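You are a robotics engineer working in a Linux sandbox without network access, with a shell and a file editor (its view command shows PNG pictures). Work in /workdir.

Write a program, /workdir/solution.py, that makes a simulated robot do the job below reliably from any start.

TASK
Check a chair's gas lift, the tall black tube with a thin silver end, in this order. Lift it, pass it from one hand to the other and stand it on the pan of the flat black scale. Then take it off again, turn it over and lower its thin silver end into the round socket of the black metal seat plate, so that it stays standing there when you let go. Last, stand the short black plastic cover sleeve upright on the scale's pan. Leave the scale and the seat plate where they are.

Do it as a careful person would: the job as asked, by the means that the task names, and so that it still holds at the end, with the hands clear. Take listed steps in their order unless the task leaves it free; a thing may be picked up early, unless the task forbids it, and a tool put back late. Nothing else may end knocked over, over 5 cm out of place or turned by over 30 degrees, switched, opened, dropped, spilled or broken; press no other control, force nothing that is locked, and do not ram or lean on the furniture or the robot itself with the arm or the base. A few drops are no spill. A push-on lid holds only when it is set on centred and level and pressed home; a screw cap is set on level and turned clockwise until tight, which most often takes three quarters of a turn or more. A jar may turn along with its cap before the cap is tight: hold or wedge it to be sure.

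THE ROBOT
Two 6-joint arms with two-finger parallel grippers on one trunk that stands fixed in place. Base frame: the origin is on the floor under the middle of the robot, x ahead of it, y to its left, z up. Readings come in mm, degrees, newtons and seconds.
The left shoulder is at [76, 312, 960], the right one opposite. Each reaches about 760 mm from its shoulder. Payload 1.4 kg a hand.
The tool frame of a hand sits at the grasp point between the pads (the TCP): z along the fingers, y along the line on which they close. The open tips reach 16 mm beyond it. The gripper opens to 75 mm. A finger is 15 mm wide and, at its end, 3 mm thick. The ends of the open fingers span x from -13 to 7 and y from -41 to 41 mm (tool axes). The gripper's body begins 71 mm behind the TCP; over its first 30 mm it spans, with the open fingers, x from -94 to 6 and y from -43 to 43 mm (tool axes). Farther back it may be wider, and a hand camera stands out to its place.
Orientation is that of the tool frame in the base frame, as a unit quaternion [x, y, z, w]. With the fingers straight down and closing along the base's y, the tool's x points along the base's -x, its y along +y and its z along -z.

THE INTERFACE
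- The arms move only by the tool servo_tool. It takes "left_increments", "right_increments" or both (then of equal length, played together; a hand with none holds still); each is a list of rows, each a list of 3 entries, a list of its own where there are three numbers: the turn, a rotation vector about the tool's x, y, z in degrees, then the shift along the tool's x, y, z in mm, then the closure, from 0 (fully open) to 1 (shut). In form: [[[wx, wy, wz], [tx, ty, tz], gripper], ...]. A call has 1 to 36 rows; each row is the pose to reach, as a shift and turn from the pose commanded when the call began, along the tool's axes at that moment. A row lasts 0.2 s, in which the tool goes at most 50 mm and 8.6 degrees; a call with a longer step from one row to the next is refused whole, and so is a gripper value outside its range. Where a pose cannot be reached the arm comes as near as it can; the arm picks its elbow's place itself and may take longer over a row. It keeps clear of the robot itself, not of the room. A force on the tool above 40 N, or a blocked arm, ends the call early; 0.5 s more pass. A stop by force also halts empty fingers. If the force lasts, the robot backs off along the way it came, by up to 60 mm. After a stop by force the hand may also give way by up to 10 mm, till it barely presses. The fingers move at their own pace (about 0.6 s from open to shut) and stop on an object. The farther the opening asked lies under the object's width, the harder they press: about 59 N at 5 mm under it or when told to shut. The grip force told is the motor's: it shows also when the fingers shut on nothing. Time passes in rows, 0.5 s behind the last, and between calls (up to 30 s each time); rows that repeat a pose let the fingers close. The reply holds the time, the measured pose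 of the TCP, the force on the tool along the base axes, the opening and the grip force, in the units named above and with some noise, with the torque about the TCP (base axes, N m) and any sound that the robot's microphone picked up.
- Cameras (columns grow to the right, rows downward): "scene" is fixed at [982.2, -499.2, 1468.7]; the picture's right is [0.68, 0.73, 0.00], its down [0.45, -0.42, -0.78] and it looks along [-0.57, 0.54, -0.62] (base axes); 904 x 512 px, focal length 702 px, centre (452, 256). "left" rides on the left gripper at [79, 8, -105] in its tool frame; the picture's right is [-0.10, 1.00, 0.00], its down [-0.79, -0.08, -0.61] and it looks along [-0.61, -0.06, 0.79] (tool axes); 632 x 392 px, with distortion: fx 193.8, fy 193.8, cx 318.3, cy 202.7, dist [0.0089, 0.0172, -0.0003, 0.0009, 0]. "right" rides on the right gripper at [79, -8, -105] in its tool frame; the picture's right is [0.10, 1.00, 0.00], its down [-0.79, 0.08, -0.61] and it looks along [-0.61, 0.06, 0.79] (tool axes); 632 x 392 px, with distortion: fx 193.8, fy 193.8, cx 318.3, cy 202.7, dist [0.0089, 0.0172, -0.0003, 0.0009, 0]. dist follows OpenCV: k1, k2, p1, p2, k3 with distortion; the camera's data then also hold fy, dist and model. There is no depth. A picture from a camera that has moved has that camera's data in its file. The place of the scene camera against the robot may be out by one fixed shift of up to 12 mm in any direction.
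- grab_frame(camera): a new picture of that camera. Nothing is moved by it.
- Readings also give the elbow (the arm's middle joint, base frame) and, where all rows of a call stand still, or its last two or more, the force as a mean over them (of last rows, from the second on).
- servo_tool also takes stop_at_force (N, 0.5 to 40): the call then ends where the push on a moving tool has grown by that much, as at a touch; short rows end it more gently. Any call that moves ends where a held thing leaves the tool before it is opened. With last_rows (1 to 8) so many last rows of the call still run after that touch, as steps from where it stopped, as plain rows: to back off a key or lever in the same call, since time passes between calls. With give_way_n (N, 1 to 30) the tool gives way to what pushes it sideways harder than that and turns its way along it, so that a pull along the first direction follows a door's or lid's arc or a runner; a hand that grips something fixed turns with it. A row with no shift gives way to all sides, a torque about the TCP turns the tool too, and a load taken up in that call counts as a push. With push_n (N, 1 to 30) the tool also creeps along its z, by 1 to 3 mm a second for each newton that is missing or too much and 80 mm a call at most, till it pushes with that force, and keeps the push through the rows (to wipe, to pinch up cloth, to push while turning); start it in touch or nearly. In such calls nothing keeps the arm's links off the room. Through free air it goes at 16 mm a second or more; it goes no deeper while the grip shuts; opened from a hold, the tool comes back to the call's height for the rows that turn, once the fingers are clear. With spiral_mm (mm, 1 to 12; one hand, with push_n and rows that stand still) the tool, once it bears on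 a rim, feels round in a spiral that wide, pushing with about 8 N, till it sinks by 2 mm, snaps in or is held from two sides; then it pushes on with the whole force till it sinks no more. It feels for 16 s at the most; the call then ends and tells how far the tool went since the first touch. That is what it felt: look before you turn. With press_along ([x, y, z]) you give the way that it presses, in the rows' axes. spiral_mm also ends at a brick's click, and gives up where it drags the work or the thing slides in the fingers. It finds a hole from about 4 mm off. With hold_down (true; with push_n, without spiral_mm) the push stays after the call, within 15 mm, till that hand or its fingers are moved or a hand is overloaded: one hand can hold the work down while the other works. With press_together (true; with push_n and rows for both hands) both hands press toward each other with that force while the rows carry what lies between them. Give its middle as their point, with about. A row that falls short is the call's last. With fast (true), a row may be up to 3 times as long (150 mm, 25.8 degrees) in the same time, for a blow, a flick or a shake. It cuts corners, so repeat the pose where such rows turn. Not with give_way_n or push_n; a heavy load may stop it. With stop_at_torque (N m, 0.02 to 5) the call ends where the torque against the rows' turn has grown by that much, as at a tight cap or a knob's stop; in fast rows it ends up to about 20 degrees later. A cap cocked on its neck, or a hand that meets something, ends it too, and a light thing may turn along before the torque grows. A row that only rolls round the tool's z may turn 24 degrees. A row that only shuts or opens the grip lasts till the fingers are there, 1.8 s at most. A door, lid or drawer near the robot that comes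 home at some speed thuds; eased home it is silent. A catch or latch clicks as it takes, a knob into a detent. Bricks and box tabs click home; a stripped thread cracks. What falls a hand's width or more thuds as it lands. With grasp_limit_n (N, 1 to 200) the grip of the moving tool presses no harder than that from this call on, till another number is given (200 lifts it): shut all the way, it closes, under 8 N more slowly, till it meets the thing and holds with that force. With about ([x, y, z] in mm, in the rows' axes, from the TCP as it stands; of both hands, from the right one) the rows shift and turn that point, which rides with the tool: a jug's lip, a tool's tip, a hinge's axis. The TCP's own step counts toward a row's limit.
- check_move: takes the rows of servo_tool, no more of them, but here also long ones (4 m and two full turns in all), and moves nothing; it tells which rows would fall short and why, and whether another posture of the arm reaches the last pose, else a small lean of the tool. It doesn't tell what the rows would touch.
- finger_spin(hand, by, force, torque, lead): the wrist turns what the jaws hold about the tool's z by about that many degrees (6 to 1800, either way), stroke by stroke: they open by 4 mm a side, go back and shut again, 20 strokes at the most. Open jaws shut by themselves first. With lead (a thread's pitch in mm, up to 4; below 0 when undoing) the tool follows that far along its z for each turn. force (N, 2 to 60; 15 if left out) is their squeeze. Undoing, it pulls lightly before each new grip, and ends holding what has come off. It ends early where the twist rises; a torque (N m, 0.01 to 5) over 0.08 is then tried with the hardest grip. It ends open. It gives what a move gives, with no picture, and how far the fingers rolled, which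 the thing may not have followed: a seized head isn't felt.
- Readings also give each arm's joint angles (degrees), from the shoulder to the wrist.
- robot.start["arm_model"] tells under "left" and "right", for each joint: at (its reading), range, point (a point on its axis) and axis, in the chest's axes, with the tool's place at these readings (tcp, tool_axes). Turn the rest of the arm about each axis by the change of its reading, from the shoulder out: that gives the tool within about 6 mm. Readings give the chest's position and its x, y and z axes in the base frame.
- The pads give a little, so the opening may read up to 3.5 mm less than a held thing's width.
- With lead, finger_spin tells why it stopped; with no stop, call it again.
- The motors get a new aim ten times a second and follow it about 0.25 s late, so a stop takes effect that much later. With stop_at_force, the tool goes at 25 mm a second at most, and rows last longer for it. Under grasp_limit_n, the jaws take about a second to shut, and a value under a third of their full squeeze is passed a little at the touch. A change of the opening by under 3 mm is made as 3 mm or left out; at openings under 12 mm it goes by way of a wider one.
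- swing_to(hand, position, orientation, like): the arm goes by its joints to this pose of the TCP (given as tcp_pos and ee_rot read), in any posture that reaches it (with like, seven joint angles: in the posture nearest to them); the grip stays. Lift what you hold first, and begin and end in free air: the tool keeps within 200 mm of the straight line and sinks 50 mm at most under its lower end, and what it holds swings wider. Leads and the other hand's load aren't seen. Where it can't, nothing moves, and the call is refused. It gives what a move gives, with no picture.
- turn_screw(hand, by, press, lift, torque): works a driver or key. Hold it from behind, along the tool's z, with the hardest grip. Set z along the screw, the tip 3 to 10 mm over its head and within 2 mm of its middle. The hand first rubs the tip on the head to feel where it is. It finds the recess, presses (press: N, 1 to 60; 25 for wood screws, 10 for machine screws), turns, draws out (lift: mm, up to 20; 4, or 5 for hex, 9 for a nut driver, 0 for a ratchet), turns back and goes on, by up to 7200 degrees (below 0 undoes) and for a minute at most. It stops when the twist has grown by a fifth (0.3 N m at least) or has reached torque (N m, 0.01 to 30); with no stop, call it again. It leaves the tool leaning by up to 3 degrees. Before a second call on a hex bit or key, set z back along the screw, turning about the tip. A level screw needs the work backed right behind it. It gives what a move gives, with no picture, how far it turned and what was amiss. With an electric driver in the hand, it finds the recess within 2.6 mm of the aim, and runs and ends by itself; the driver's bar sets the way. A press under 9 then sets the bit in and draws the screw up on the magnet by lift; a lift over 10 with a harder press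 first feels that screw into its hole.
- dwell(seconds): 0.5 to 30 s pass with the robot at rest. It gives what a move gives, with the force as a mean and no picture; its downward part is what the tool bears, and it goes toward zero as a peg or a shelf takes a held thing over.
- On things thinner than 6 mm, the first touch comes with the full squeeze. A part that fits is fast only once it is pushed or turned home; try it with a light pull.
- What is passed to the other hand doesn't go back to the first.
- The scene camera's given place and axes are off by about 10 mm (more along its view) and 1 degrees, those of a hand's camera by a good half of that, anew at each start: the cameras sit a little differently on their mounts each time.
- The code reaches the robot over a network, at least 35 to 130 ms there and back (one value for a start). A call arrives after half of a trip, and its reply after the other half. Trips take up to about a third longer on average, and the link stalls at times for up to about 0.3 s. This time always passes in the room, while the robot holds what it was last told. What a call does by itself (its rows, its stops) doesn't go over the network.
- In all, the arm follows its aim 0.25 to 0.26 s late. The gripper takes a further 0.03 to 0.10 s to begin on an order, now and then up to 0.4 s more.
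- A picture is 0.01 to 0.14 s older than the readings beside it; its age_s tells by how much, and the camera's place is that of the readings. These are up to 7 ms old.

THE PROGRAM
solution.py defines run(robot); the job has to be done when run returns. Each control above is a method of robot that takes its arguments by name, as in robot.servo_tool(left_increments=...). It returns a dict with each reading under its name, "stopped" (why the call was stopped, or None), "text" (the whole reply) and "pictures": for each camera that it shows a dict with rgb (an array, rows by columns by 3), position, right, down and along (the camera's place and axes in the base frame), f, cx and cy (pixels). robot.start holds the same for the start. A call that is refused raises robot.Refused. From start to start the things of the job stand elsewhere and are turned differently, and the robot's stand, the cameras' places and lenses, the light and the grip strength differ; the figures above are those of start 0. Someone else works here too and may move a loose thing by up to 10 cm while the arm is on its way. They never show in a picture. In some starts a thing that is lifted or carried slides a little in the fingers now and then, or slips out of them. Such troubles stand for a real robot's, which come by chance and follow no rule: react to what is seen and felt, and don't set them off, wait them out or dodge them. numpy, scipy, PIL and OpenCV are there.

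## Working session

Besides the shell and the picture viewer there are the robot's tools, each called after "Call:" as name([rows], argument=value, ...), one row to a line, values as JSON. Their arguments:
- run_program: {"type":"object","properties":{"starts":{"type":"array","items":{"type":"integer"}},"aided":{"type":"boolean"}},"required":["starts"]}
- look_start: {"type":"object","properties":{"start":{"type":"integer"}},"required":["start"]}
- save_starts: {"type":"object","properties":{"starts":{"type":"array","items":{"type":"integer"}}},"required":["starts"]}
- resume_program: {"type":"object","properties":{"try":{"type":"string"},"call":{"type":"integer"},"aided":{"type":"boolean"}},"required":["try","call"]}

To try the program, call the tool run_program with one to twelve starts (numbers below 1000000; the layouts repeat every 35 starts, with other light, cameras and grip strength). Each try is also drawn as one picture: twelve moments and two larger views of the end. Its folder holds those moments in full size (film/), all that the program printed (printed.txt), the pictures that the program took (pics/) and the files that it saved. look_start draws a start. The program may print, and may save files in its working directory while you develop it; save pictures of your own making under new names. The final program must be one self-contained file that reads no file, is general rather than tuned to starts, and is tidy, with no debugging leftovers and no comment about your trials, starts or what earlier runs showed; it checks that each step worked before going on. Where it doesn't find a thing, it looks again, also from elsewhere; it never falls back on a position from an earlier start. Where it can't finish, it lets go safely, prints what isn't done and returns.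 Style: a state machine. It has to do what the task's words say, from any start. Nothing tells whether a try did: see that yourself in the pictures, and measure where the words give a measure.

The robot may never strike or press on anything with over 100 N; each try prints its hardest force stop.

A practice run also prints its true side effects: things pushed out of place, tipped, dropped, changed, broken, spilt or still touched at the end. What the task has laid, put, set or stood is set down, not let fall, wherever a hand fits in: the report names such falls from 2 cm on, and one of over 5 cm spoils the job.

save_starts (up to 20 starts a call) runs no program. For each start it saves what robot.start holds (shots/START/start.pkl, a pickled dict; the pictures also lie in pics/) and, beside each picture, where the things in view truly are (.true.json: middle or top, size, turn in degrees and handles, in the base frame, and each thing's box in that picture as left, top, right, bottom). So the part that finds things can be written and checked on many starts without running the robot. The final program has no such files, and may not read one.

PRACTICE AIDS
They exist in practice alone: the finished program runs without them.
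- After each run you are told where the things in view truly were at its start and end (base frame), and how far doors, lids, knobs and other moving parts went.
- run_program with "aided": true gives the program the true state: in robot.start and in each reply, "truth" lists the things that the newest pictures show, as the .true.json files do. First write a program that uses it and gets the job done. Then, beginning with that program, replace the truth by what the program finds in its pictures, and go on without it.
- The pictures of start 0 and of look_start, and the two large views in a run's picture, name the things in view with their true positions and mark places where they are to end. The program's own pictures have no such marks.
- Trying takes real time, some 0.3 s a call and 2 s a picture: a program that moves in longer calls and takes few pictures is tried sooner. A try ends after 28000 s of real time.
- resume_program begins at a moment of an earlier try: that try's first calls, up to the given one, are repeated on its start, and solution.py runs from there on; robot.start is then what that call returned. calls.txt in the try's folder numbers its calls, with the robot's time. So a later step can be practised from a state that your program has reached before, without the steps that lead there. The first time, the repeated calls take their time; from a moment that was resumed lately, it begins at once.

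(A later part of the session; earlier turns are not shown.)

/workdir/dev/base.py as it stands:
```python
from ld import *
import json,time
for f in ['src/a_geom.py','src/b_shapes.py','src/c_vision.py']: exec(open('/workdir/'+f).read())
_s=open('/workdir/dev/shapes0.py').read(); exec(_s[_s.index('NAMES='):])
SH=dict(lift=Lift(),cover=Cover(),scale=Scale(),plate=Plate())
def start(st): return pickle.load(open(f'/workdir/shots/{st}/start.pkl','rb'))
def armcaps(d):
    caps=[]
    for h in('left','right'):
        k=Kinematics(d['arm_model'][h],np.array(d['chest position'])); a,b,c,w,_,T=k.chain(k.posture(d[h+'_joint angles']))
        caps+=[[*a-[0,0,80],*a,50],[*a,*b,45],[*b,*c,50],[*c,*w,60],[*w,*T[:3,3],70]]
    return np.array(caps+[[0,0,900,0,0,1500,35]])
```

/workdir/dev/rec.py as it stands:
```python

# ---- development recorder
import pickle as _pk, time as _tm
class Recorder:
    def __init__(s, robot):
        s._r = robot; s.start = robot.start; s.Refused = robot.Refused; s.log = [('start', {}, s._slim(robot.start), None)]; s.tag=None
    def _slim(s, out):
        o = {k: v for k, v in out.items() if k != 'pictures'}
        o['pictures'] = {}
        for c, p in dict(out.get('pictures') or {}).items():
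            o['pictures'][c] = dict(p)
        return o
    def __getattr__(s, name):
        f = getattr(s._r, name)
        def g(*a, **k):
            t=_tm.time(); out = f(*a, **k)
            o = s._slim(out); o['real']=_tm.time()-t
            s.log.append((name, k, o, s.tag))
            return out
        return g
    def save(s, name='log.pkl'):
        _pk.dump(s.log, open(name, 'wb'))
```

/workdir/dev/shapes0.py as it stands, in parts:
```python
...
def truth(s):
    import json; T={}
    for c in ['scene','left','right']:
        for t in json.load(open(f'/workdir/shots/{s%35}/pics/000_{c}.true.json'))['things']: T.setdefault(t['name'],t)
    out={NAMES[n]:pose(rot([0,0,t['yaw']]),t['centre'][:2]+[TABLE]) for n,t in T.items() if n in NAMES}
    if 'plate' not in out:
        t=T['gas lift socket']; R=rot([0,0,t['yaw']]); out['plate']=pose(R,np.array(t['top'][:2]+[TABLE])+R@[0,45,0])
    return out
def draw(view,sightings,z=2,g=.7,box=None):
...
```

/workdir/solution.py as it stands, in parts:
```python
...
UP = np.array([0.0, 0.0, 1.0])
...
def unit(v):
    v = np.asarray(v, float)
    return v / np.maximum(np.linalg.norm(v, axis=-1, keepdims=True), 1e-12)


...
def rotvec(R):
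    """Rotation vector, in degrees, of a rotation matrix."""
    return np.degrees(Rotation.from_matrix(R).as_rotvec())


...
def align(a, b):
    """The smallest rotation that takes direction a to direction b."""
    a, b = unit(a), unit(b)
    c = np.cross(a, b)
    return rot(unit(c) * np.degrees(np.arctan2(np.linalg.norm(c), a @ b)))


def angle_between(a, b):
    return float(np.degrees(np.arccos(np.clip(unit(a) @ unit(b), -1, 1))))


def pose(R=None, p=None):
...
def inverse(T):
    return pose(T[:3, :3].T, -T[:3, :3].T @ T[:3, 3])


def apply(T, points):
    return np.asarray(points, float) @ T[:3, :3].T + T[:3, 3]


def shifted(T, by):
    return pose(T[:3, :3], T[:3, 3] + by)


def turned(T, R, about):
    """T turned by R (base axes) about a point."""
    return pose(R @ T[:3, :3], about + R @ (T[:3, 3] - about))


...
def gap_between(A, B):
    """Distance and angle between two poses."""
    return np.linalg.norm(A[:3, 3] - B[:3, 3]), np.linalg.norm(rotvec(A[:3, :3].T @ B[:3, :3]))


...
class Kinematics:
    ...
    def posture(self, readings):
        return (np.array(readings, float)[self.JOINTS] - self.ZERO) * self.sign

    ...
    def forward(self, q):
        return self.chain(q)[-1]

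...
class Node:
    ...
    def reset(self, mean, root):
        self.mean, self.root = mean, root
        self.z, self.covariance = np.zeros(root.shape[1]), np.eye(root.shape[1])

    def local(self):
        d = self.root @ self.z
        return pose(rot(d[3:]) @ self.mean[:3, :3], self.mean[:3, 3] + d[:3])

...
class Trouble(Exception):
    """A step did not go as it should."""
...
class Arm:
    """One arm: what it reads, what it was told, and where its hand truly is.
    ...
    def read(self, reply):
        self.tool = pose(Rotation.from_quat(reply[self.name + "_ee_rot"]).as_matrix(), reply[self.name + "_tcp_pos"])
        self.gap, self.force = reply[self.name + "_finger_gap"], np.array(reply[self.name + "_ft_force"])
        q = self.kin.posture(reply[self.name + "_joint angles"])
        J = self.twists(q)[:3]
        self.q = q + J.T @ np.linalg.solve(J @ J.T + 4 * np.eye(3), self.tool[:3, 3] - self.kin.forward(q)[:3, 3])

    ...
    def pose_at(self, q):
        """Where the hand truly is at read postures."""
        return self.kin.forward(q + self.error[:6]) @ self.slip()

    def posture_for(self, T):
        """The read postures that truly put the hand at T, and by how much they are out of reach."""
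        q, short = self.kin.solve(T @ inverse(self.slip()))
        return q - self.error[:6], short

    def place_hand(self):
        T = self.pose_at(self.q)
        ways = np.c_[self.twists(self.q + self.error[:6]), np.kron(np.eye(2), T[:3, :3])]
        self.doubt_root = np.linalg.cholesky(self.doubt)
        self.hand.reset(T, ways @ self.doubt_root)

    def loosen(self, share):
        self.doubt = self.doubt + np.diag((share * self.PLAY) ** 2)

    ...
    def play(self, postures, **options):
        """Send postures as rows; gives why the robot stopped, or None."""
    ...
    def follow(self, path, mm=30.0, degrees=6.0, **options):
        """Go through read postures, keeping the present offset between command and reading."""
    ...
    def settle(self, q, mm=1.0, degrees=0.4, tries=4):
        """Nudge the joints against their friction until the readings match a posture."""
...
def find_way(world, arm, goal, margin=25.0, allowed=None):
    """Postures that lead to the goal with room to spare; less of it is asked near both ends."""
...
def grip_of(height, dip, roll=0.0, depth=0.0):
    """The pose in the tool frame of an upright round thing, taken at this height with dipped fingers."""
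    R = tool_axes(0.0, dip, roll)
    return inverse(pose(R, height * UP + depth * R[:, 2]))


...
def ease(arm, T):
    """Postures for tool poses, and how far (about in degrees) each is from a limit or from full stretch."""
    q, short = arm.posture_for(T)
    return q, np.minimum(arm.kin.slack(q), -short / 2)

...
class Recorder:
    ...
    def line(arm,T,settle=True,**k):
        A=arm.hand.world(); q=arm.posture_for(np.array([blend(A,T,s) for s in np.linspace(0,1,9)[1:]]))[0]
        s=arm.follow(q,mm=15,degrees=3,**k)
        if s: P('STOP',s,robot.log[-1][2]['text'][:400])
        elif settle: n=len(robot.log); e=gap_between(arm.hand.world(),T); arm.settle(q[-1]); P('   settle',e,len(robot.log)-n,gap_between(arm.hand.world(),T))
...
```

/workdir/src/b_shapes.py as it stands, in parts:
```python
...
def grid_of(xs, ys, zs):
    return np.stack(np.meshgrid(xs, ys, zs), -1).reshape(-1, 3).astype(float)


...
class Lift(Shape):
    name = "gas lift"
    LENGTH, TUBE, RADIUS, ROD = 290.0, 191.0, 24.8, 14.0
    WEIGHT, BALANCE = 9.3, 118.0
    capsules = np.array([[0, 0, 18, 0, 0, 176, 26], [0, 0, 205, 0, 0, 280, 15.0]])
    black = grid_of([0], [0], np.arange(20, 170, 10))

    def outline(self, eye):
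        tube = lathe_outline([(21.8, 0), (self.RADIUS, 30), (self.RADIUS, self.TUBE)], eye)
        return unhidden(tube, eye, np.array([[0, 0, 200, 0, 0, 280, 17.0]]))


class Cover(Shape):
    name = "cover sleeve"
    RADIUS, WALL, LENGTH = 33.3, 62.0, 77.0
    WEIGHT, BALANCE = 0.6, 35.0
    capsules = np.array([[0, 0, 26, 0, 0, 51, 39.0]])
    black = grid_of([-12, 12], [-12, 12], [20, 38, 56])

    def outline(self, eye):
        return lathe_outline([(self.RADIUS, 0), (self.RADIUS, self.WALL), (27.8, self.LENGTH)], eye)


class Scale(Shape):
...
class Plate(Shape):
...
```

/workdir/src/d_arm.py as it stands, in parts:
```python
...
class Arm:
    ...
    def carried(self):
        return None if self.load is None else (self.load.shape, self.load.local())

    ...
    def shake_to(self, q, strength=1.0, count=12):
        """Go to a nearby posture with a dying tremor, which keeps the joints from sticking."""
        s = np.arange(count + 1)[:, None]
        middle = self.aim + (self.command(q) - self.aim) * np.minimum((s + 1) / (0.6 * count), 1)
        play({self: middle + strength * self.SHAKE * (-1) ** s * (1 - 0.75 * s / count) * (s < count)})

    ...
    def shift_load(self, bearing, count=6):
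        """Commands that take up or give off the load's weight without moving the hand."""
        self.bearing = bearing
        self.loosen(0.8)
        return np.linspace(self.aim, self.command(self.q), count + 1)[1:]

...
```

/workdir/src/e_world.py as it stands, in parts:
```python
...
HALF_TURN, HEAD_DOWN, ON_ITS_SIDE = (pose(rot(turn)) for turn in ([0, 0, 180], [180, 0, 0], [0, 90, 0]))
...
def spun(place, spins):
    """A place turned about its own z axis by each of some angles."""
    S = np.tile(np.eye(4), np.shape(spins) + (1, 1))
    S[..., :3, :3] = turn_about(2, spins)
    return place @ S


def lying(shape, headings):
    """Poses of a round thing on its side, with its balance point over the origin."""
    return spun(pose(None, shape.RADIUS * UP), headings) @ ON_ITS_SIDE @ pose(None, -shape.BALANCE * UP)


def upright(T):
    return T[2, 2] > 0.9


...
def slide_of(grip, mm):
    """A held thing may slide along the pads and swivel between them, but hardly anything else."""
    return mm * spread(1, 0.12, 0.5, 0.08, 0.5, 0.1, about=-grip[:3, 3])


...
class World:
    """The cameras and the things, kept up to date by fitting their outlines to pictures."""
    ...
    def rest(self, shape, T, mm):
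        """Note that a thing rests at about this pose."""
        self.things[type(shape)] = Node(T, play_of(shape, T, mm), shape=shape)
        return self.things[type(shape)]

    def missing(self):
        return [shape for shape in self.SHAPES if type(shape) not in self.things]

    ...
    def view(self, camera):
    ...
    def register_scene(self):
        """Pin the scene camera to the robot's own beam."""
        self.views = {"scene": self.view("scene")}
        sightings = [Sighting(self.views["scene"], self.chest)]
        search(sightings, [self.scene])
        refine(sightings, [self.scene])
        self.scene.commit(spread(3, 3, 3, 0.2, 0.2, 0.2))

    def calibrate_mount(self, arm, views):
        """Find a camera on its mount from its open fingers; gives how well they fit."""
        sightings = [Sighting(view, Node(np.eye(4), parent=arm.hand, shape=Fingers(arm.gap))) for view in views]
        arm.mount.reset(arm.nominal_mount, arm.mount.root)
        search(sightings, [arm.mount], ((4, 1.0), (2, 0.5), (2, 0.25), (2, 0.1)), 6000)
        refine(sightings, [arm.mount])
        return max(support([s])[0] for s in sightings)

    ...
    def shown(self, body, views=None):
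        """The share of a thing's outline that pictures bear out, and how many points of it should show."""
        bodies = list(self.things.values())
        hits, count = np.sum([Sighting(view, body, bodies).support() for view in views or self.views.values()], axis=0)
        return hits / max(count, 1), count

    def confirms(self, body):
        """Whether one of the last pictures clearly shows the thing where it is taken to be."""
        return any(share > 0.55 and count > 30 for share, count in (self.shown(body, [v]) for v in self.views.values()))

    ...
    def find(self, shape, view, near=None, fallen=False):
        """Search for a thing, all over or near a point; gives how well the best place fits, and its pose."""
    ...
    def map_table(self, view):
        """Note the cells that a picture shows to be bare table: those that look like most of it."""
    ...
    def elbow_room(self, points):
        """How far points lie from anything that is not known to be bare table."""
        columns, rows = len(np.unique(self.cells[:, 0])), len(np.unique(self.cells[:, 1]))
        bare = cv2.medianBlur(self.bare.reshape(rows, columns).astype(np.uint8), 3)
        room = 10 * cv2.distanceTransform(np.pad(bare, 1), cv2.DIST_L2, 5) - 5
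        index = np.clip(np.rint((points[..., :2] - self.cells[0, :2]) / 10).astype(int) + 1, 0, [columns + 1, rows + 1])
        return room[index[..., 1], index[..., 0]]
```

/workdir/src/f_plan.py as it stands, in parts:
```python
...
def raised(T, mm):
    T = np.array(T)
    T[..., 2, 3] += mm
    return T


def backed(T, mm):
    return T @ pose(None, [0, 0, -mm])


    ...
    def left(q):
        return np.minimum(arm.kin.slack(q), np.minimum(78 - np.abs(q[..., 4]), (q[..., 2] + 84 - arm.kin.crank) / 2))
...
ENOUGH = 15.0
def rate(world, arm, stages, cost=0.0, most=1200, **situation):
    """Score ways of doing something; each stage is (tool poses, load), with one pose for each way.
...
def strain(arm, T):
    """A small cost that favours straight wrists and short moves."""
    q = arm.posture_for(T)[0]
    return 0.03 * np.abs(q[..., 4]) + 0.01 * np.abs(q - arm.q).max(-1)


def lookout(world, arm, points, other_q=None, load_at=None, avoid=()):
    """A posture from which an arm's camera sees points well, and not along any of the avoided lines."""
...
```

```bash
cd /workdir; cat > src/g_hands.py <<'EOF'


# ---------------------------------------------------------------- taking and putting

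SPINS, LEANS = np.arange(-180, 180, 3.0), np.array([0, -6, 6, -12, 12.0])
STANDOFF, HOVER = 70.0, 45.0


def width_at(shape, grip):
    """How wide a thing is between the pads."""
    on_rod = isinstance(shape, Lift) and inverse(grip)[2, 3] > Lift.TUBE
    return 2 * (Lift.ROD if on_rod else shape.RADIUS)


def spins_for(T):
    """The turns about a thing's own axis from which a hand may come."""
    if abs(T[2, 2]) > 0.5:
        return SPINS
    down = T[:3, :3].T @ -UP
    return np.degrees(np.arctan2(down[1], down[0])) + np.r_[LEANS, -20, 20, -28, 28]


class Hands:
    """The skills that the job is made of."""

    PARKED = np.array([25, -5, 5, 80, 0, 0.0])

    def __init__(self, robot):
        self.left, self.right = Arm(robot, "left"), Arm(robot, "right")
        self.left.other, self.right.other = self.right, self.left
        self.arms = (self.left, self.right)
        self.world = World(robot, {arm.name: arm for arm in self.arms})

    def mirrored(self, arm, q):
        """A posture of the left arm, for either."""
        return np.array(q, float) * ([1] * 6 if arm is self.left else [-1, 1, 1, 1, -1, -1])

    def go(self, arm, q):
        """Move to a posture by a clear way, more gently with a load."""
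        if np.abs(q - arm.q).max() > 1.5:
            arm.follow(find_way(self.world, arm, q), *((32.0, 6.0) if arm.load is None else (24.0, 4.5)))

    def park(self, arm):
        self.go(arm, self.mirrored(arm, self.PARKED))

    def look(self, *arms):
        """Look with the scene camera and those of some arms; things that have gone astray are trouble."""
        before = dict(self.world.things)
        self.world.look(*(arm.name for arm in arms))
        for kind, body in before.items():
            if self.world.things[kind] is not body:
                raise Trouble(f"the {kind.name} has been moved")
        for arm in self.arms:
            if arm.load is not None and not self.holds(arm):
                raise Trouble(f"the {arm.load.shape.name} has left the fingers")

    def holds(self, arm):
        width = width_at(arm.load.shape, arm.load.local())
        return arm.closure > 0 and 0.6 * width < arm.gap < width + 5

    def make_sure_of(self, body):
        if not self.world.confirms(body):
            if body.parent is None:
                del self.world.things[type(body.shape)]
            raise Trouble(f"the {body.shape.name} isn't seen where it should be")

    def watch(self, arm, points, q, avoid=()):
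        """Bring an arm's camera to where it sees points that the other will work at in a posture."""
        self.go(arm, lookout(self.world, arm, points, q, arm.other.carried(), avoid))

    # -- taking

    def hold_for(self, arm, body, grips, **situation):
        """The best way for an arm to take a thing with one of some (grip, cost): score, grip, spin."""
        best = (-np.inf, None, None)
        spins = spins_for(body.world())
        for grip, cost in grips:
            T, load = spun(body.world(), spins) @ inverse(grip), (body.shape, grip)
            cost = cost + strain(arm, T)
            score = rate(self.world, arm, [(T, None), (backed(T, STANDOFF), None), (raised(T, HOVER), load)],
                         cost, gap=75, skip=body, **situation)[0]
            score = np.where(score > 0, score - cost, -np.inf)
            best = max(best, (score.max(), grip, spins[score.argmax()]), key=lambda hold: hold[0])
        return best

    def close_on(self, arm, body, grip, spin):
        """Come up to a thing in steps, correcting by sight, and close the fingers on it."""
        def goal(back):
            return backed(spun(body.world(), spin) @ inverse(grip), back)

        width = width_at(body.shape, grip)
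        tolerance = np.clip((75 - width) / 7, 1.2, 3.5)
        self.go(arm, arm.posture_for(goal(STANDOFF))[0])
        for back in (STANDOFF, 32.0, 0.0):
            if back < STANDOFF:
                arm.line(goal(back), free=back > 0)
            self.look(arm, *[arm.other] * (body.parent is not None))
            self.make_sure_of(body)
            off = apply(inverse(goal(back)), arm.hand.world()[:3, 3])
            if abs(off[1]) > tolerance or np.linalg.norm(off) > (4 if back == 0 else 8):
                arm.settle(goal(back), tolerance, strength=0.7 if back == 0 else 1.0, tries=2)
        arm.grip(1.0, grasp_limit_n=body.shape.SQUEEZE)
        if not width - 8 < arm.gap < width + 5:
            raise Trouble(f"the {arm.name} fingers didn't close on the {body.shape.name}")
        grip = inverse(arm.hand.world()) @ body.world()
        grip = turned(grip, align(grip[:3, 2], grip[:3, 2] * [1, 0, 1]), apply(grip, inverse(grip)[2, 3] * UP))
        grip[1, 3] = 0
        body.parent, arm.load = arm.hand, body
        body.reset(grip, slide_of(grip, 2.0))

    def take(self, arm, body, grip, spin, rise):
        self.close_on(arm, body, grip, spin)
        play({arm: arm.shift_load(1.0)})
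        arm.line(raised(arm.hand.world(), rise))
        self.look(arm)
        self.make_sure_of(body)

    # -- putting

    def place_for(self, arm, places, cost=0.0):
        """The best of some places for what an arm holds: its score and the place."""
        T, load = places @ inverse(arm.load.local()), arm.carried()
        cost = cost + strain(arm, T)
        score = rate(self.world, arm, [(T, load), (raised(T, HOVER), load), (backed(T, STANDOFF), None)], cost, gap=75)[0]
        score = np.where(score > 0, score - cost, -np.inf)
        if score.max() == -np.inf:
            raise Trouble(f"the {arm.name} arm has no place for the {arm.load.shape.name}")
        return places[score.argmax()]

    def put(self, arm, place, *watchers):
        """Set what an arm holds down at a place, let go and draw back."""
        body = arm.load

        def goal(rise):
            return raised(place @ inverse(body.local()), rise)

        self.go(arm, arm.posture_for(goal(HOVER))[0])
        self.look(arm, *watchers)
        arm.line(goal(14))
        self.look(arm, *watchers)
        arm.settle(goal(10), 2.5, body.local()[:3, 3], tries=1)
        arm.line(goal(-2), mm=8, free=False)
        self.hand_over_weight(arm)
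        self.look(arm, *watchers)
        T = body.world()
        T = turned(T, align(T[:3, 2], place[:3, 2] if upright(place) else T[:3, 2] * [1, 1, 0]), T[:3, 3])
        self.let_go(arm, shifted(T, (place[2, 3] - T[2, 3]) * UP))
        self.look(arm, *watchers)

    def hand_over_weight(self, arm):
        """Leave the load's weight to what it rests on, until the arm neither lifts nor pushes."""
        height = arm.hand.world()[2, 3]
        play({arm: arm.shift_load(0.0, 8)})
        for _ in range(3):
            q = arm.q
            arm.shake_to(q, 0.5, 6)
            if gap_between(arm.pose_at(q), arm.hand.world())[0] < 1.5:
                break
        if height - arm.hand.world()[2, 3] > 30:
            play({arm: arm.shift_load(1.0)})
            raise Trouble(f"nothing bears the {arm.load.shape.name}")

    def let_go(self, arm, T):
        """Open the fingers on a thing that rests at T, and draw back."""
        shape, arm.load = arm.load.shape, None
        body = self.world.rest(shape, T, 2.5)
        arm.grip(0.0)
        arm.loosen(0.8)
        arm.line(backed(arm.hand.world(), STANDOFF))
        return body
EOF
cat > src/h_job.py <<'EOF'


# ---------------------------------------------------------------- the job

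BY_THE_ROD = [(grip_of(240, 40, 8), 0)]
ROD_UP = [(grip_of(128, 18, -2), 0)]
ROD_DOWN = [(grip_of(112, dip, -2, flipped=True), 0) for dip in (18, 11)]
ROUND_THE_COVER = [(grip_of(height, dip, depth), (45 - dip) / 8 - depth)
                   for height, dip in ((36, 45), (44, 34), (52, 26), (58, 21)) for depth in (4, -4, -10, -15, -20, -25)]


class Job(Hands):
    """A state machine: each state is a method that gives the next one."""

    def __init__(self, robot):
        super().__init__(robot)
        self.passed = self.weighed = self.seated = self.covered = False

    @property
    def lift(self):
        return self.world.things[Lift]

    def run(self):
        state = self.survey
        while state is not None:
            state = state()

    def survey(self):
        world = self.world
        world.register_scene()
        for shape in world.missing():
            fit, T = world.find(shape, world.views["scene"])
            if fit > 0.4:
                world.rest(shape, T, 6)
        self.look()
        for arm in self.arms:
            views = []
            for q in ([20, -5, -10, 40, 0, 0], [40, -10, -15, 25, 0, 0], [0, -10, -20, 15, 0, 0]):
                self.go(arm, self.mirrored(arm, q))
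                views.append(world.view(arm.name))
                if world.calibrate_mount(arm, views) > 0.75:
                    break
            arm.sample_view = views[0]
        world.map_table(world.views["scene"])
        for q in ([-10, 12, -5, 84, 0, 0], [25, 15, 0, 84, 0, 0]):
            self.go(self.right, self.mirrored(self.right, q))
            self.look(self.right)
            world.map_table(world.views["right"])
        return self.pick_up

    def pick_up(self):
        score, grip, spin = self.hold_for(self.left, self.lift, BY_THE_ROD)
        self.take(self.left, self.lift, grip, spin, 95)
        return self.pass_over

    def pan_places(self, shape, spins):
        """Places on the pan, and a cost that grows toward its edge."""
        spots = grid_of(*[np.linspace(-1, 1, 7) * (half - shape.RADIUS - 8) for half in Scale.PAN_SIZE / 2], [0])
        places = np.array([spun(pose(None, apply(self.world.things[Scale].world(), Scale.PAN + spot)), spins) for spot in spots])
        return places.reshape(-1, 4, 4), np.repeat(np.linalg.norm(spots, axis=1) / 12, len(spins))

    def pass_over(self):
        giver, taker, lift, grip = self.left, self.right, self.lift, ROD_UP[0][0]
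        places, cost = self.pan_places(lift.shape, SPINS[::2])
        T = places @ inverse(grip)
        score = rate(self.world, taker, [(T, (lift.shape, grip))], cost, skip=lift, other_q=self.mirrored(giver, self.PARKED))[0]
        above = raised(pose(None, places[(score - cost).argmax(), :3, 3]), 75)
        give, take = spun(above, SPINS[::3]) @ inverse(lift.local()), spun(above, SPINS) @ inverse(grip)
        ease_given, postures = rate(self.world, giver, [(give, giver.carried()), (backed(give, STANDOFF), None)])
        options = []
        for easy, q, cost in zip(ease_given, postures, strain(giver, give)):
            if easy > 0:
                stages = [(take, (lift.shape, grip)), (backed(take, STANDOFF), None), (raised(take, -75), (lift.shape, grip))]
                score = rate(self.world, taker, stages[1:2] + [(take, None)], gap=75, skip=lift, other_q=q)[0]
                score = np.minimum(score, np.min([ease(taker, T, load)[1] for T, load in stages], axis=0))
                options.append(((np.minimum(score, easy) - strain(taker, take)).max() - cost, q))
        self.go(giver, max(options, key=lambda option: option[0])[1])
        self.look(giver)
        T = spun(lift.world(), SPINS) @ inverse(grip)
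        score = rate(self.world, taker, [(T, None), (backed(T, STANDOFF), None)], gap=75, skip=lift)[0]
        score = np.minimum(score, np.minimum(*[ease(taker, raised(T, rise), (lift.shape, grip))[1] for rise in (0, -75)]))
        self.close_on(taker, lift, grip, SPINS[(score - strain(taker, T)).argmax()])
        giver.load = None
        play({giver: giver.shift_load(0.0), taker: taker.shift_load(1.0)})
        giver.grip(0.0)
        giver.line(backed(giver.hand.world(), STANDOFF))
        self.look(taker, giver)
        self.make_sure_of(lift)
        self.passed = True
        return self.weigh

    def weigh(self):
        arm = self.right
        place = self.place_for(arm, *self.pan_places(self.lift.shape, SPINS))
        q = arm.posture_for(place @ inverse(self.lift.local()))[0]
        self.watch(self.left, apply(place, grid_of([0], [0], [5, 40, 80, 120])), q, [self.world.scene.world()[:3, 3]])
        self.put(arm, place, self.left)
        arm.robot.dwell(seconds=2.0)
        self.look(*self.arms)
        self.make_sure_of(self.lift)
        self.weighed = True
        return self.take_off

    def take_off(self):
        score, grip, spin = self.hold_for(self.right, self.lift, ROD_UP)
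        self.take(self.right, self.lift, grip, spin, 70)
        self.park(self.left)
        return self.lay_down

    def lay_down(self):
        arm, world, shape = self.right, self.world, self.lift.shape
        spots = world.cells[world.elbow_room(world.cells) > 30][::2]
        places = np.tile(lying(shape, np.arange(0, 360, 7.5)), (len(spots), 1, 1, 1))
        places[..., :3, 3] += spots[:, None]
        places = places.reshape(-1, 4, 4)
        along = places[:, None, :3, 3] + np.array([10, 70, 130, 185, 280])[:, None] * places[:, None, :3, 2]
        room = world.elbow_room(along)
        keep = room[:, :4].min(1) > 30
        places, cost = places[keep], np.maximum(90 - room[keep, :4].min(1), 0) / 12 + np.maximum(40 - room[keep, 4], 0) / 15
        options = []
        for lean in LEANS[:3]:
            T, grip = spun(places, lean) @ inverse(ROD_DOWN[0][0]), ROD_DOWN[0][0]
            options.append(np.minimum(ease(arm, T)[1], ease(arm, raised(T, HOVER), (shape, grip))[1]) - abs(lean) / 3)
        cost = cost + np.maximum(ENOUGH - np.max(options, axis=0), 0)
        keep = np.argsort(cost)[:4000]
        spin = self.spin_of(arm)
        places = np.concatenate([spun(places[keep], spin + lean) for lean in LEANS])
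        cost = np.concatenate([cost[keep] + abs(lean) / 3 for lean in LEANS])
        self.put(arm, self.place_for(arm, places, cost))
        self.make_sure_of(self.lift)
        return self.regrasp

    def spin_of(self, arm):
        """The spin about a held thing's axis that brings its x into line with the fingers."""
        fingers = arm.load.local()[2, :3]
        return -np.degrees(np.arctan2(fingers[1], fingers[0]))

    def regrasp(self):
        score, grip, spin = self.hold_for(self.right, self.lift, ROD_DOWN[:1])
        self.take(self.right, self.lift, grip, spin, 60)
        return self.insert

    def seat(self, tip_height):
        """The lift's pose head down over the socket, with its tip at a height over the table."""
        return pose(None, apply(self.world.things[Plate].world(), Plate.SOCKET) + (tip_height + Lift.LENGTH) * UP) @ HEAD_DOWN

    def insert(self):
        arm, lift, world = self.right, self.lift, self.world
        T = spun(self.seat(Plate.FLOOR_HEIGHT), SPINS) @ inverse(lift.local())
        stages = [(raised(T, 45), arm.carried()), (raised(T, 75), arm.carried()), (backed(T, STANDOFF), None)]
        score, postures = rate(world, arm, stages, gap=75)
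        best = (score - strain(arm, T)).argmax()

        def goal(tip_height):
            return spun(self.seat(tip_height), SPINS[best]) @ inverse(lift.local())

        def tip():
            return apply(lift.world(), Lift.LENGTH * UP) - apply(self.seat(0), Lift.LENGTH * UP)

        points = apply(self.seat(Plate.RIM_HEIGHT), grid_of([0], [0], [30, 80, 130, 180, 240, 290]))
        self.watch(self.left, points, postures[best], [world.scene.world()[:3, 3]])
        self.go(arm, arm.posture_for(goal(Plate.RIM_HEIGHT + HOVER))[0])
        self.look(*self.arms)
        self.make_sure_of(world.things[Plate])
        for attempt in range(5):
            arm.line(goal(Plate.RIM_HEIGHT + 7), mm=10)
            for _ in range(4):
                self.look(*self.arms)
                if np.linalg.norm(tip()[:2]) < 0.9 and abs(tip()[2] - Plate.RIM_HEIGHT - 7) < 3:
                    break
                arm.settle(goal(Plate.RIM_HEIGHT + 7), 0.6, apply(lift.local(), Lift.LENGTH * UP), tries=2)
            arm.shake_to(arm.posture_for(goal(Plate.RIM_HEIGHT - 12))[0], 0.7, 24)
            self.look(*self.arms)
            if tip()[2] < Plate.RIM_HEIGHT - 7:
                break
        else:
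            raise Trouble("the rod doesn't find the socket")
        arm.shake_to(arm.posture_for(goal(Plate.FLOOR_HEIGHT - 2))[0], 0.7, 24)
        self.look(*self.arms)
        self.hand_over_weight(arm)
        self.look(*self.arms)
        self.let_go(arm, self.seat(Plate.FLOOR_HEIGHT))
        self.look(*self.arms)
        self.seated = True
        return self.fetch_cover

    def fetch_cover(self):
        for arm in self.arms[::-1]:
            self.park(arm)
        cover = self.world.things[Cover]
        arm, (score, grip, spin) = max(((arm, self.hold_for(arm, cover, ROUND_THE_COVER)) for arm in self.arms), key=lambda a: a[1][0])
        self.take(arm, cover, grip, spin, 35)
        self.put(arm, self.place_for(arm, *self.pan_places(cover.shape, SPINS)))
        self.park(arm)
        self.look()


def run(robot):
    Job(robot).run()
EOF
python3 - <<'EOF'
s=open('/workdir/src/b_shapes.py').read()
s=s.replace("WEIGHT, BALANCE = 9.3, 118.0","WEIGHT, BALANCE, SQUEEZE = 9.3, 118.0, 200").replace("WEIGHT, BALANCE = 0.6, 35.0","WEIGHT, BALANCE, SQUEEZE = 0.6, 35.0, 14")
open('/workdir/src/b_shapes.py','w').write(s)
s=open('/workdir/src/e_world.py').read()
s=s.replace("    return T[2, 2] > 0.9","    return abs(T[2, 2]) > 0.9")
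open('/workdir/src/e_world.py','w').write(s)
EOF
cat > dev/hooks.py <<'EOF'

# ---- development hooks
import traceback as _tb, functools as _ft
np.set_printoptions(suppress=True,linewidth=200,precision=1)
def _f(v): return '['+' '.join(f'{x:.1f}' for x in np.ravel(v))+']'
_look=World.look
def _hook_look(W,*c):
    t0=_tm.process_time(); _look(W,*c); r=W.robot; n=len(r.log)-1
    tr={}
    for e in r.log[-len(c)-1:]:
        for t in e[2].get('truth',[]): tr[t['name']]=t
    s=f'  L{n} '+''.join(x[0] for x in W.views)+' '+' '.join(k.name[:2]+':'+'/'.join(f'{a*100:.0f}({b:.0f})' for a,b in [W.shown(b,[v]) for v in W.views.values()]) for k,b in W.things.items())
    for k,name,mid in((Lift,'gas lift',145),(Cover,'gas lift cover',31)):
        if k in W.things and (k is Lift or W.things[k].parent):
            b=W.things[k]; T=b.world(); p=apply(T,[0,0,mid]); s+=f' | {_f(p)} tilt {angle_between(T[:3,2],UP):.1f}'
            if name in tr: s+=f" err {_f(p-tr[name]['centre'])} {tr[name]['tilt']}"
            if b.parent: G=inverse(b.local()); s+=f' s {G[2,3]:.1f} dip {-np.degrees(np.arcsin(G[2,2])):.1f} dep {G[:2,3]@unit(G[:2,2]):.1f}'
            if k is Lift and T[2,2]<-.9: s+=' tip '+_f(apply(T,[0,0,290])-apply(W.things[Plate].world(),Plate.SOCKET))
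    print(s+f' {_tm.process_time()-t0:.1f}s')
    cv2.imwrite(f'v{n:03d}.jpg',np.hstack([cv2.copyMakeBorder(draw(v,W.sightings,z=1),0,512-v.rgb.shape[0],0,0,0) for v in W.views.values()])[...,::-1])
World.look=_hook_look
def _wrap(cls,name,after=None,before=None):
    f=getattr(cls,name)
    @_ft.wraps(f)
    def g(s,*a,**k):
        if before: before(s,*a)
        out=f(s,*a,**k)
        if after: after(s,out,*a)
        return out
    setattr(cls,name,g)
def _pose_err(a,T): D=inverse(T)@a.hand.world(); return _f(D[:3,3])+_f(rotvec(D[:3,:3]))
_wrap(Arm,'line',lambda a,o,T,*r:print(f'  {len(a.robot.log)-1} line',a.name,_pose_err(a,T)))
_wrap(Arm,'shake_to',lambda a,o,q,*r:print(f'  {len(a.robot.log)-1} shake',a.name,_pose_err(a,a.pose_at(q))))
_wrap(Arm,'grip',lambda a,o,c:print(f'  {len(a.robot.log)-1} grip',a.name,c,a.gap))
_wrap(Hands,'go',lambda s,o,a,q:print(f'  {len(a.robot.log)-1} go',a.name,_f(q),_pose_err(a,a.pose_at(q))))
_wrap(Hands,'hold_for',lambda s,o,a,*r:print('  hold',a.name,round(o[0],1),None if o[1] is None else _f(inverse(o[1])[:3,3])))
_wrap(World,'find',lambda s,o,sh,*r:print('  find',sh.name,round(o[0],2),None if o[1] is None else _f(o[1][:3,3])+_f(o[1][:3,2])))
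_wrap(World,'calibrate_mount',lambda s,o,a,v:print('  mount',a.name,round(o,2),_f(a.mount.root@a.mount.z)))
for _n,_m in list(vars(Job).items()):
    if callable(_m) and _m.__code__.co_argcount==1 and _n not in('run',) and not _n.startswith('_'): _wrap(Job,_n,before=lambda s,_n=_n:print('STATE',_n,len(s.left.robot.log)-1,'t',max(e[2].get('t',0) for e in s.left.robot.log)))
def run(robot):
    robot=Recorder(robot); job=None
    try:
        job=Job(robot); job.run()
    except Exception: print(_tb.format_exc()[-900:])
    finally:
        robot.save()
        if job:
            W=job.world; cv2.imwrite('bare.png',W.bare.reshape(len(np.unique(W.cells[:,1])),-1).T[::-1,::-1].astype(np.uint8)*255)
            for a in job.arms: print(a.name,'law',_f(a.law.T*10),'err',_f(a.error))
            print('\n'*45,'done',[job.passed,job.weighed,job.seated,job.covered])
EOF
cat > dev/mk.sh <<'EOF'
cd /workdir; (cat src/[a-h]_*.py dev/rec.py; sed -n '/^def draw/,$p' dev/shapes0.py; cat dev/hooks.py "$@") > solution.py; python3 -m py_compile solution.py
EOF
sh dev/mk.sh; cat > dev/mock.py <<'EOF'
from base import *
for f in sorted(glob.glob('/workdir/src/[d-h]_*.py')): exec(open(f).read())
class FakeRobot:
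    def __init__(s,st): s.start=start(st)
def mock(st):
    J=Job(FakeRobot(st)); W=J.world; T=truth(st)
    for k in T: W.rest(SH[k],T[k],.5)
    for a in J.arms: a.q=a.aim=J.mirrored(a,J.PARKED); a.place_hand()
    return J,W,J.left,J.right
EOF
cd dev; python3 - <<'EOF'
from mock import *
J,W,L,R=mock(0); print(L.kin.low,L.kin.high,L.kin.crank)
for q in (J.PARKED,[20, -5, -10, 40, 0, 0], [40, -10, -15, 25, 0, 0], [0, -10, -20, 15, 0, 0],[-10, 12, -5, 84, 0, 0], [25, 15, 0, 84, 0, 0]): print(q,L.kin.forward(np.array(q,float))[:3,3])
for st in range(35):
    J,W,L,R=mock(st); a=J.hold_for(L,J.lift,BY_THE_ROD); W.rest(Lift(),J.seat(31),1); o=[]
    for arm in J.arms:
        s,g,sp=J.hold_for(arm,W.things[Cover],ROUND_THE_COVER)
        if g is None: o.append('-'); continue
        G=inverse(g); q=arm.posture_for(spun(W.things[Cover].world(),sp)@G)[0]; o.append(f'{s:.1f} dip {-np.degrees(np.arcsin(G[2,2])):.0f} x {G[0,3]:.0f} z {G[2,3]:.0f} el {q[2]:.0f}')
    print(st,round(a[0],1),[int(np.hypot(*(W.things[Cover].world()[:3,3]-x.kin.foot)[:2])) for x in J.arms],o)
EOF
```

```text
[-173.  -88.  -88.  -88.  -88. -118.] [148. 118.  85.  88.  88. 118.] 13.750034788596674
[25. -5.  5. 80.  0.  0.] [ 277.85  401.74 1038.69]
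[20, -5, -10, 40, 0, 0] [ 452.13  442.89 1202.87]
[40, -10, -15, 25, 0, 0] [ 374.98  564.42 1333.83]
[0, -10, -20, 15, 0, 0] [ 459.85  300.2  1414.05]
[-10, 12, -5, 84, 0, 0] [ 332.96  252.09 1008.43]
[25, 15, 0, 84, 0, 0] [295.14 409.8  979.1 ]
0 14.2 [765, 842] ['-', '-']
1 14.3 [697, 676] ['9.4 dip 34 x 3 z 42 el -55', '4.0 dip 26 x 4 z 50 el -52']
2 14.3 [772, 749] ['-', '-13.2 dip 21 x -9 z 62 el -69']
3 14.3 [569, 711] ['18.0 dip 45 x 3 z 33 el -3', '4.8 dip 26 x 4 z 50 el -51']
4 14.2 [688, 713] ['11.2 dip 34 x 3 z 42 el -48', '4.2 dip 26 x 4 z 50 el -61']
5 14.2 [622, 675] ['18.2 dip 45 x 3 z 33 el -25', '8.3 dip 34 x 3 z 42 el -53']
6 14.3 [745, 782] ['-9.8 dip 21 x -9 z 62 el -59', '-']
7 14.2 [816, 722] ['-', '4.8 dip 26 x 4 z 50 el -62']
8 14.3 [704, 650] ['5.0 dip 26 x 4 z 50 el -42', '12.8 dip 45 x 3 z 33 el -49']
9 14.3 [766, 754] ['-', '-26.3 dip 21 x -23 z 67 el -61']
10 14.3 [688, 719] ['11.3 dip 34 x 3 z 42 el -46', '-14.2 dip 34 x -12 z 52 el -64']
11 14.2 [763, 709] ['-28.1 dip 21 x -23 z 67 el -68', '5.0 dip 26 x 4 z 50 el -47']
12 14.3 [714, 750] ['0.5 dip 21 x 4 z 57 el -59', '-21.8 dip 21 x -19 z 65 el -61']
13 14.2 [749, 840] ['-13.0 dip 21 x -9 z 62 el -68', '-']
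14 14.3 [769, 698] ['-', '9.0 dip 34 x 3 z 42 el -56']
15 14.2 [646, 852] ['17.9 dip 45 x 3 z 33 el -40', '-']
16 14.3 [711, 740] ['4.8 dip 26 x 4 z 50 el -49', '-4.8 dip 21 x -4 z 59 el -61']
17 14.3 [734, 732] ['1.5 dip 21 x 4 z 57 el -64', '1.4 dip 21 x 4 z 57 el -60']
18 14.3 [772, 640] ['-', '18.2 dip 45 x 3 z 33 el -36']
19 14.3 [867, 753] ['-', '-16.1 dip 21 x -14 z 63 el -65']
20 14.3 [714, 739] ['4.8 dip 26 x 4 z 50 el -52', '-5.0 dip 21 x -4 z 59 el -59']
21 14.2 [641, 614] ['17.2 dip 45 x 3 z 33 el -39', '17.8 dip 45 x 3 z 33 el -26']
22 14.3 [739, 756] ['-4.9 dip 21 x -4 z 59 el -60', '-19.3 dip 21 x -19 z 65 el -61']
23 14.2 [760, 759] ['-23.7 dip 21 x -23 z 67 el -60', '-22.9 dip 21 x -19 z 65 el -68']
24 14.2 [695, 672] ['8.1 dip 34 x 3 z 42 el -56', '10.9 dip 34 x 3 z 42 el -38']
25 14.2 [655, 693] ['12.9 dip 45 x 3 z 33 el -47', '6.4 dip 34 x 3 z 42 el -60']
26 14.3 [723, 752] ['4.2 dip 26 x 4 z 50 el -63', '-15.8 dip 21 x -14 z 63 el -64']
27 14.2 [606, 604] ['17.3 dip 45 x 3 z 33 el -35', '17.4 dip 45 x 3 z 33 el -32']
28 14.2 [621, 660] ['18.2 dip 45 x 3 z 33 el -25', '11.7 dip 45 x 3 z 33 el -52']
29 14.2 [733, 623] ['1.4 dip 21 x 4 z 57 el -66', '12.6 dip 45 x 3 z 33 el -40']
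30 14.2 [725, 765] ['2.0 dip 26 x 4 z 50 el -68', '-']
31 14.2 [639, 669] ['18.2 dip 45 x 3 z 33 el -35', '8.9 dip 34 x 3 z 42 el -51']
32 14.3 [662, 593] ['10.6 dip 34 x 3 z 42 el -47', '17.7 dip 45 x 3 z 33 el -16']
33 14.3 [753, 646] ['-', '11.0 dip 45 x 3 z 33 el -52']
34 14.2 [726, 655] ['-19.2 dip 21 x -14 z 63 el -67', '14.1 dip 45 x 3 z 33 el -47']
```

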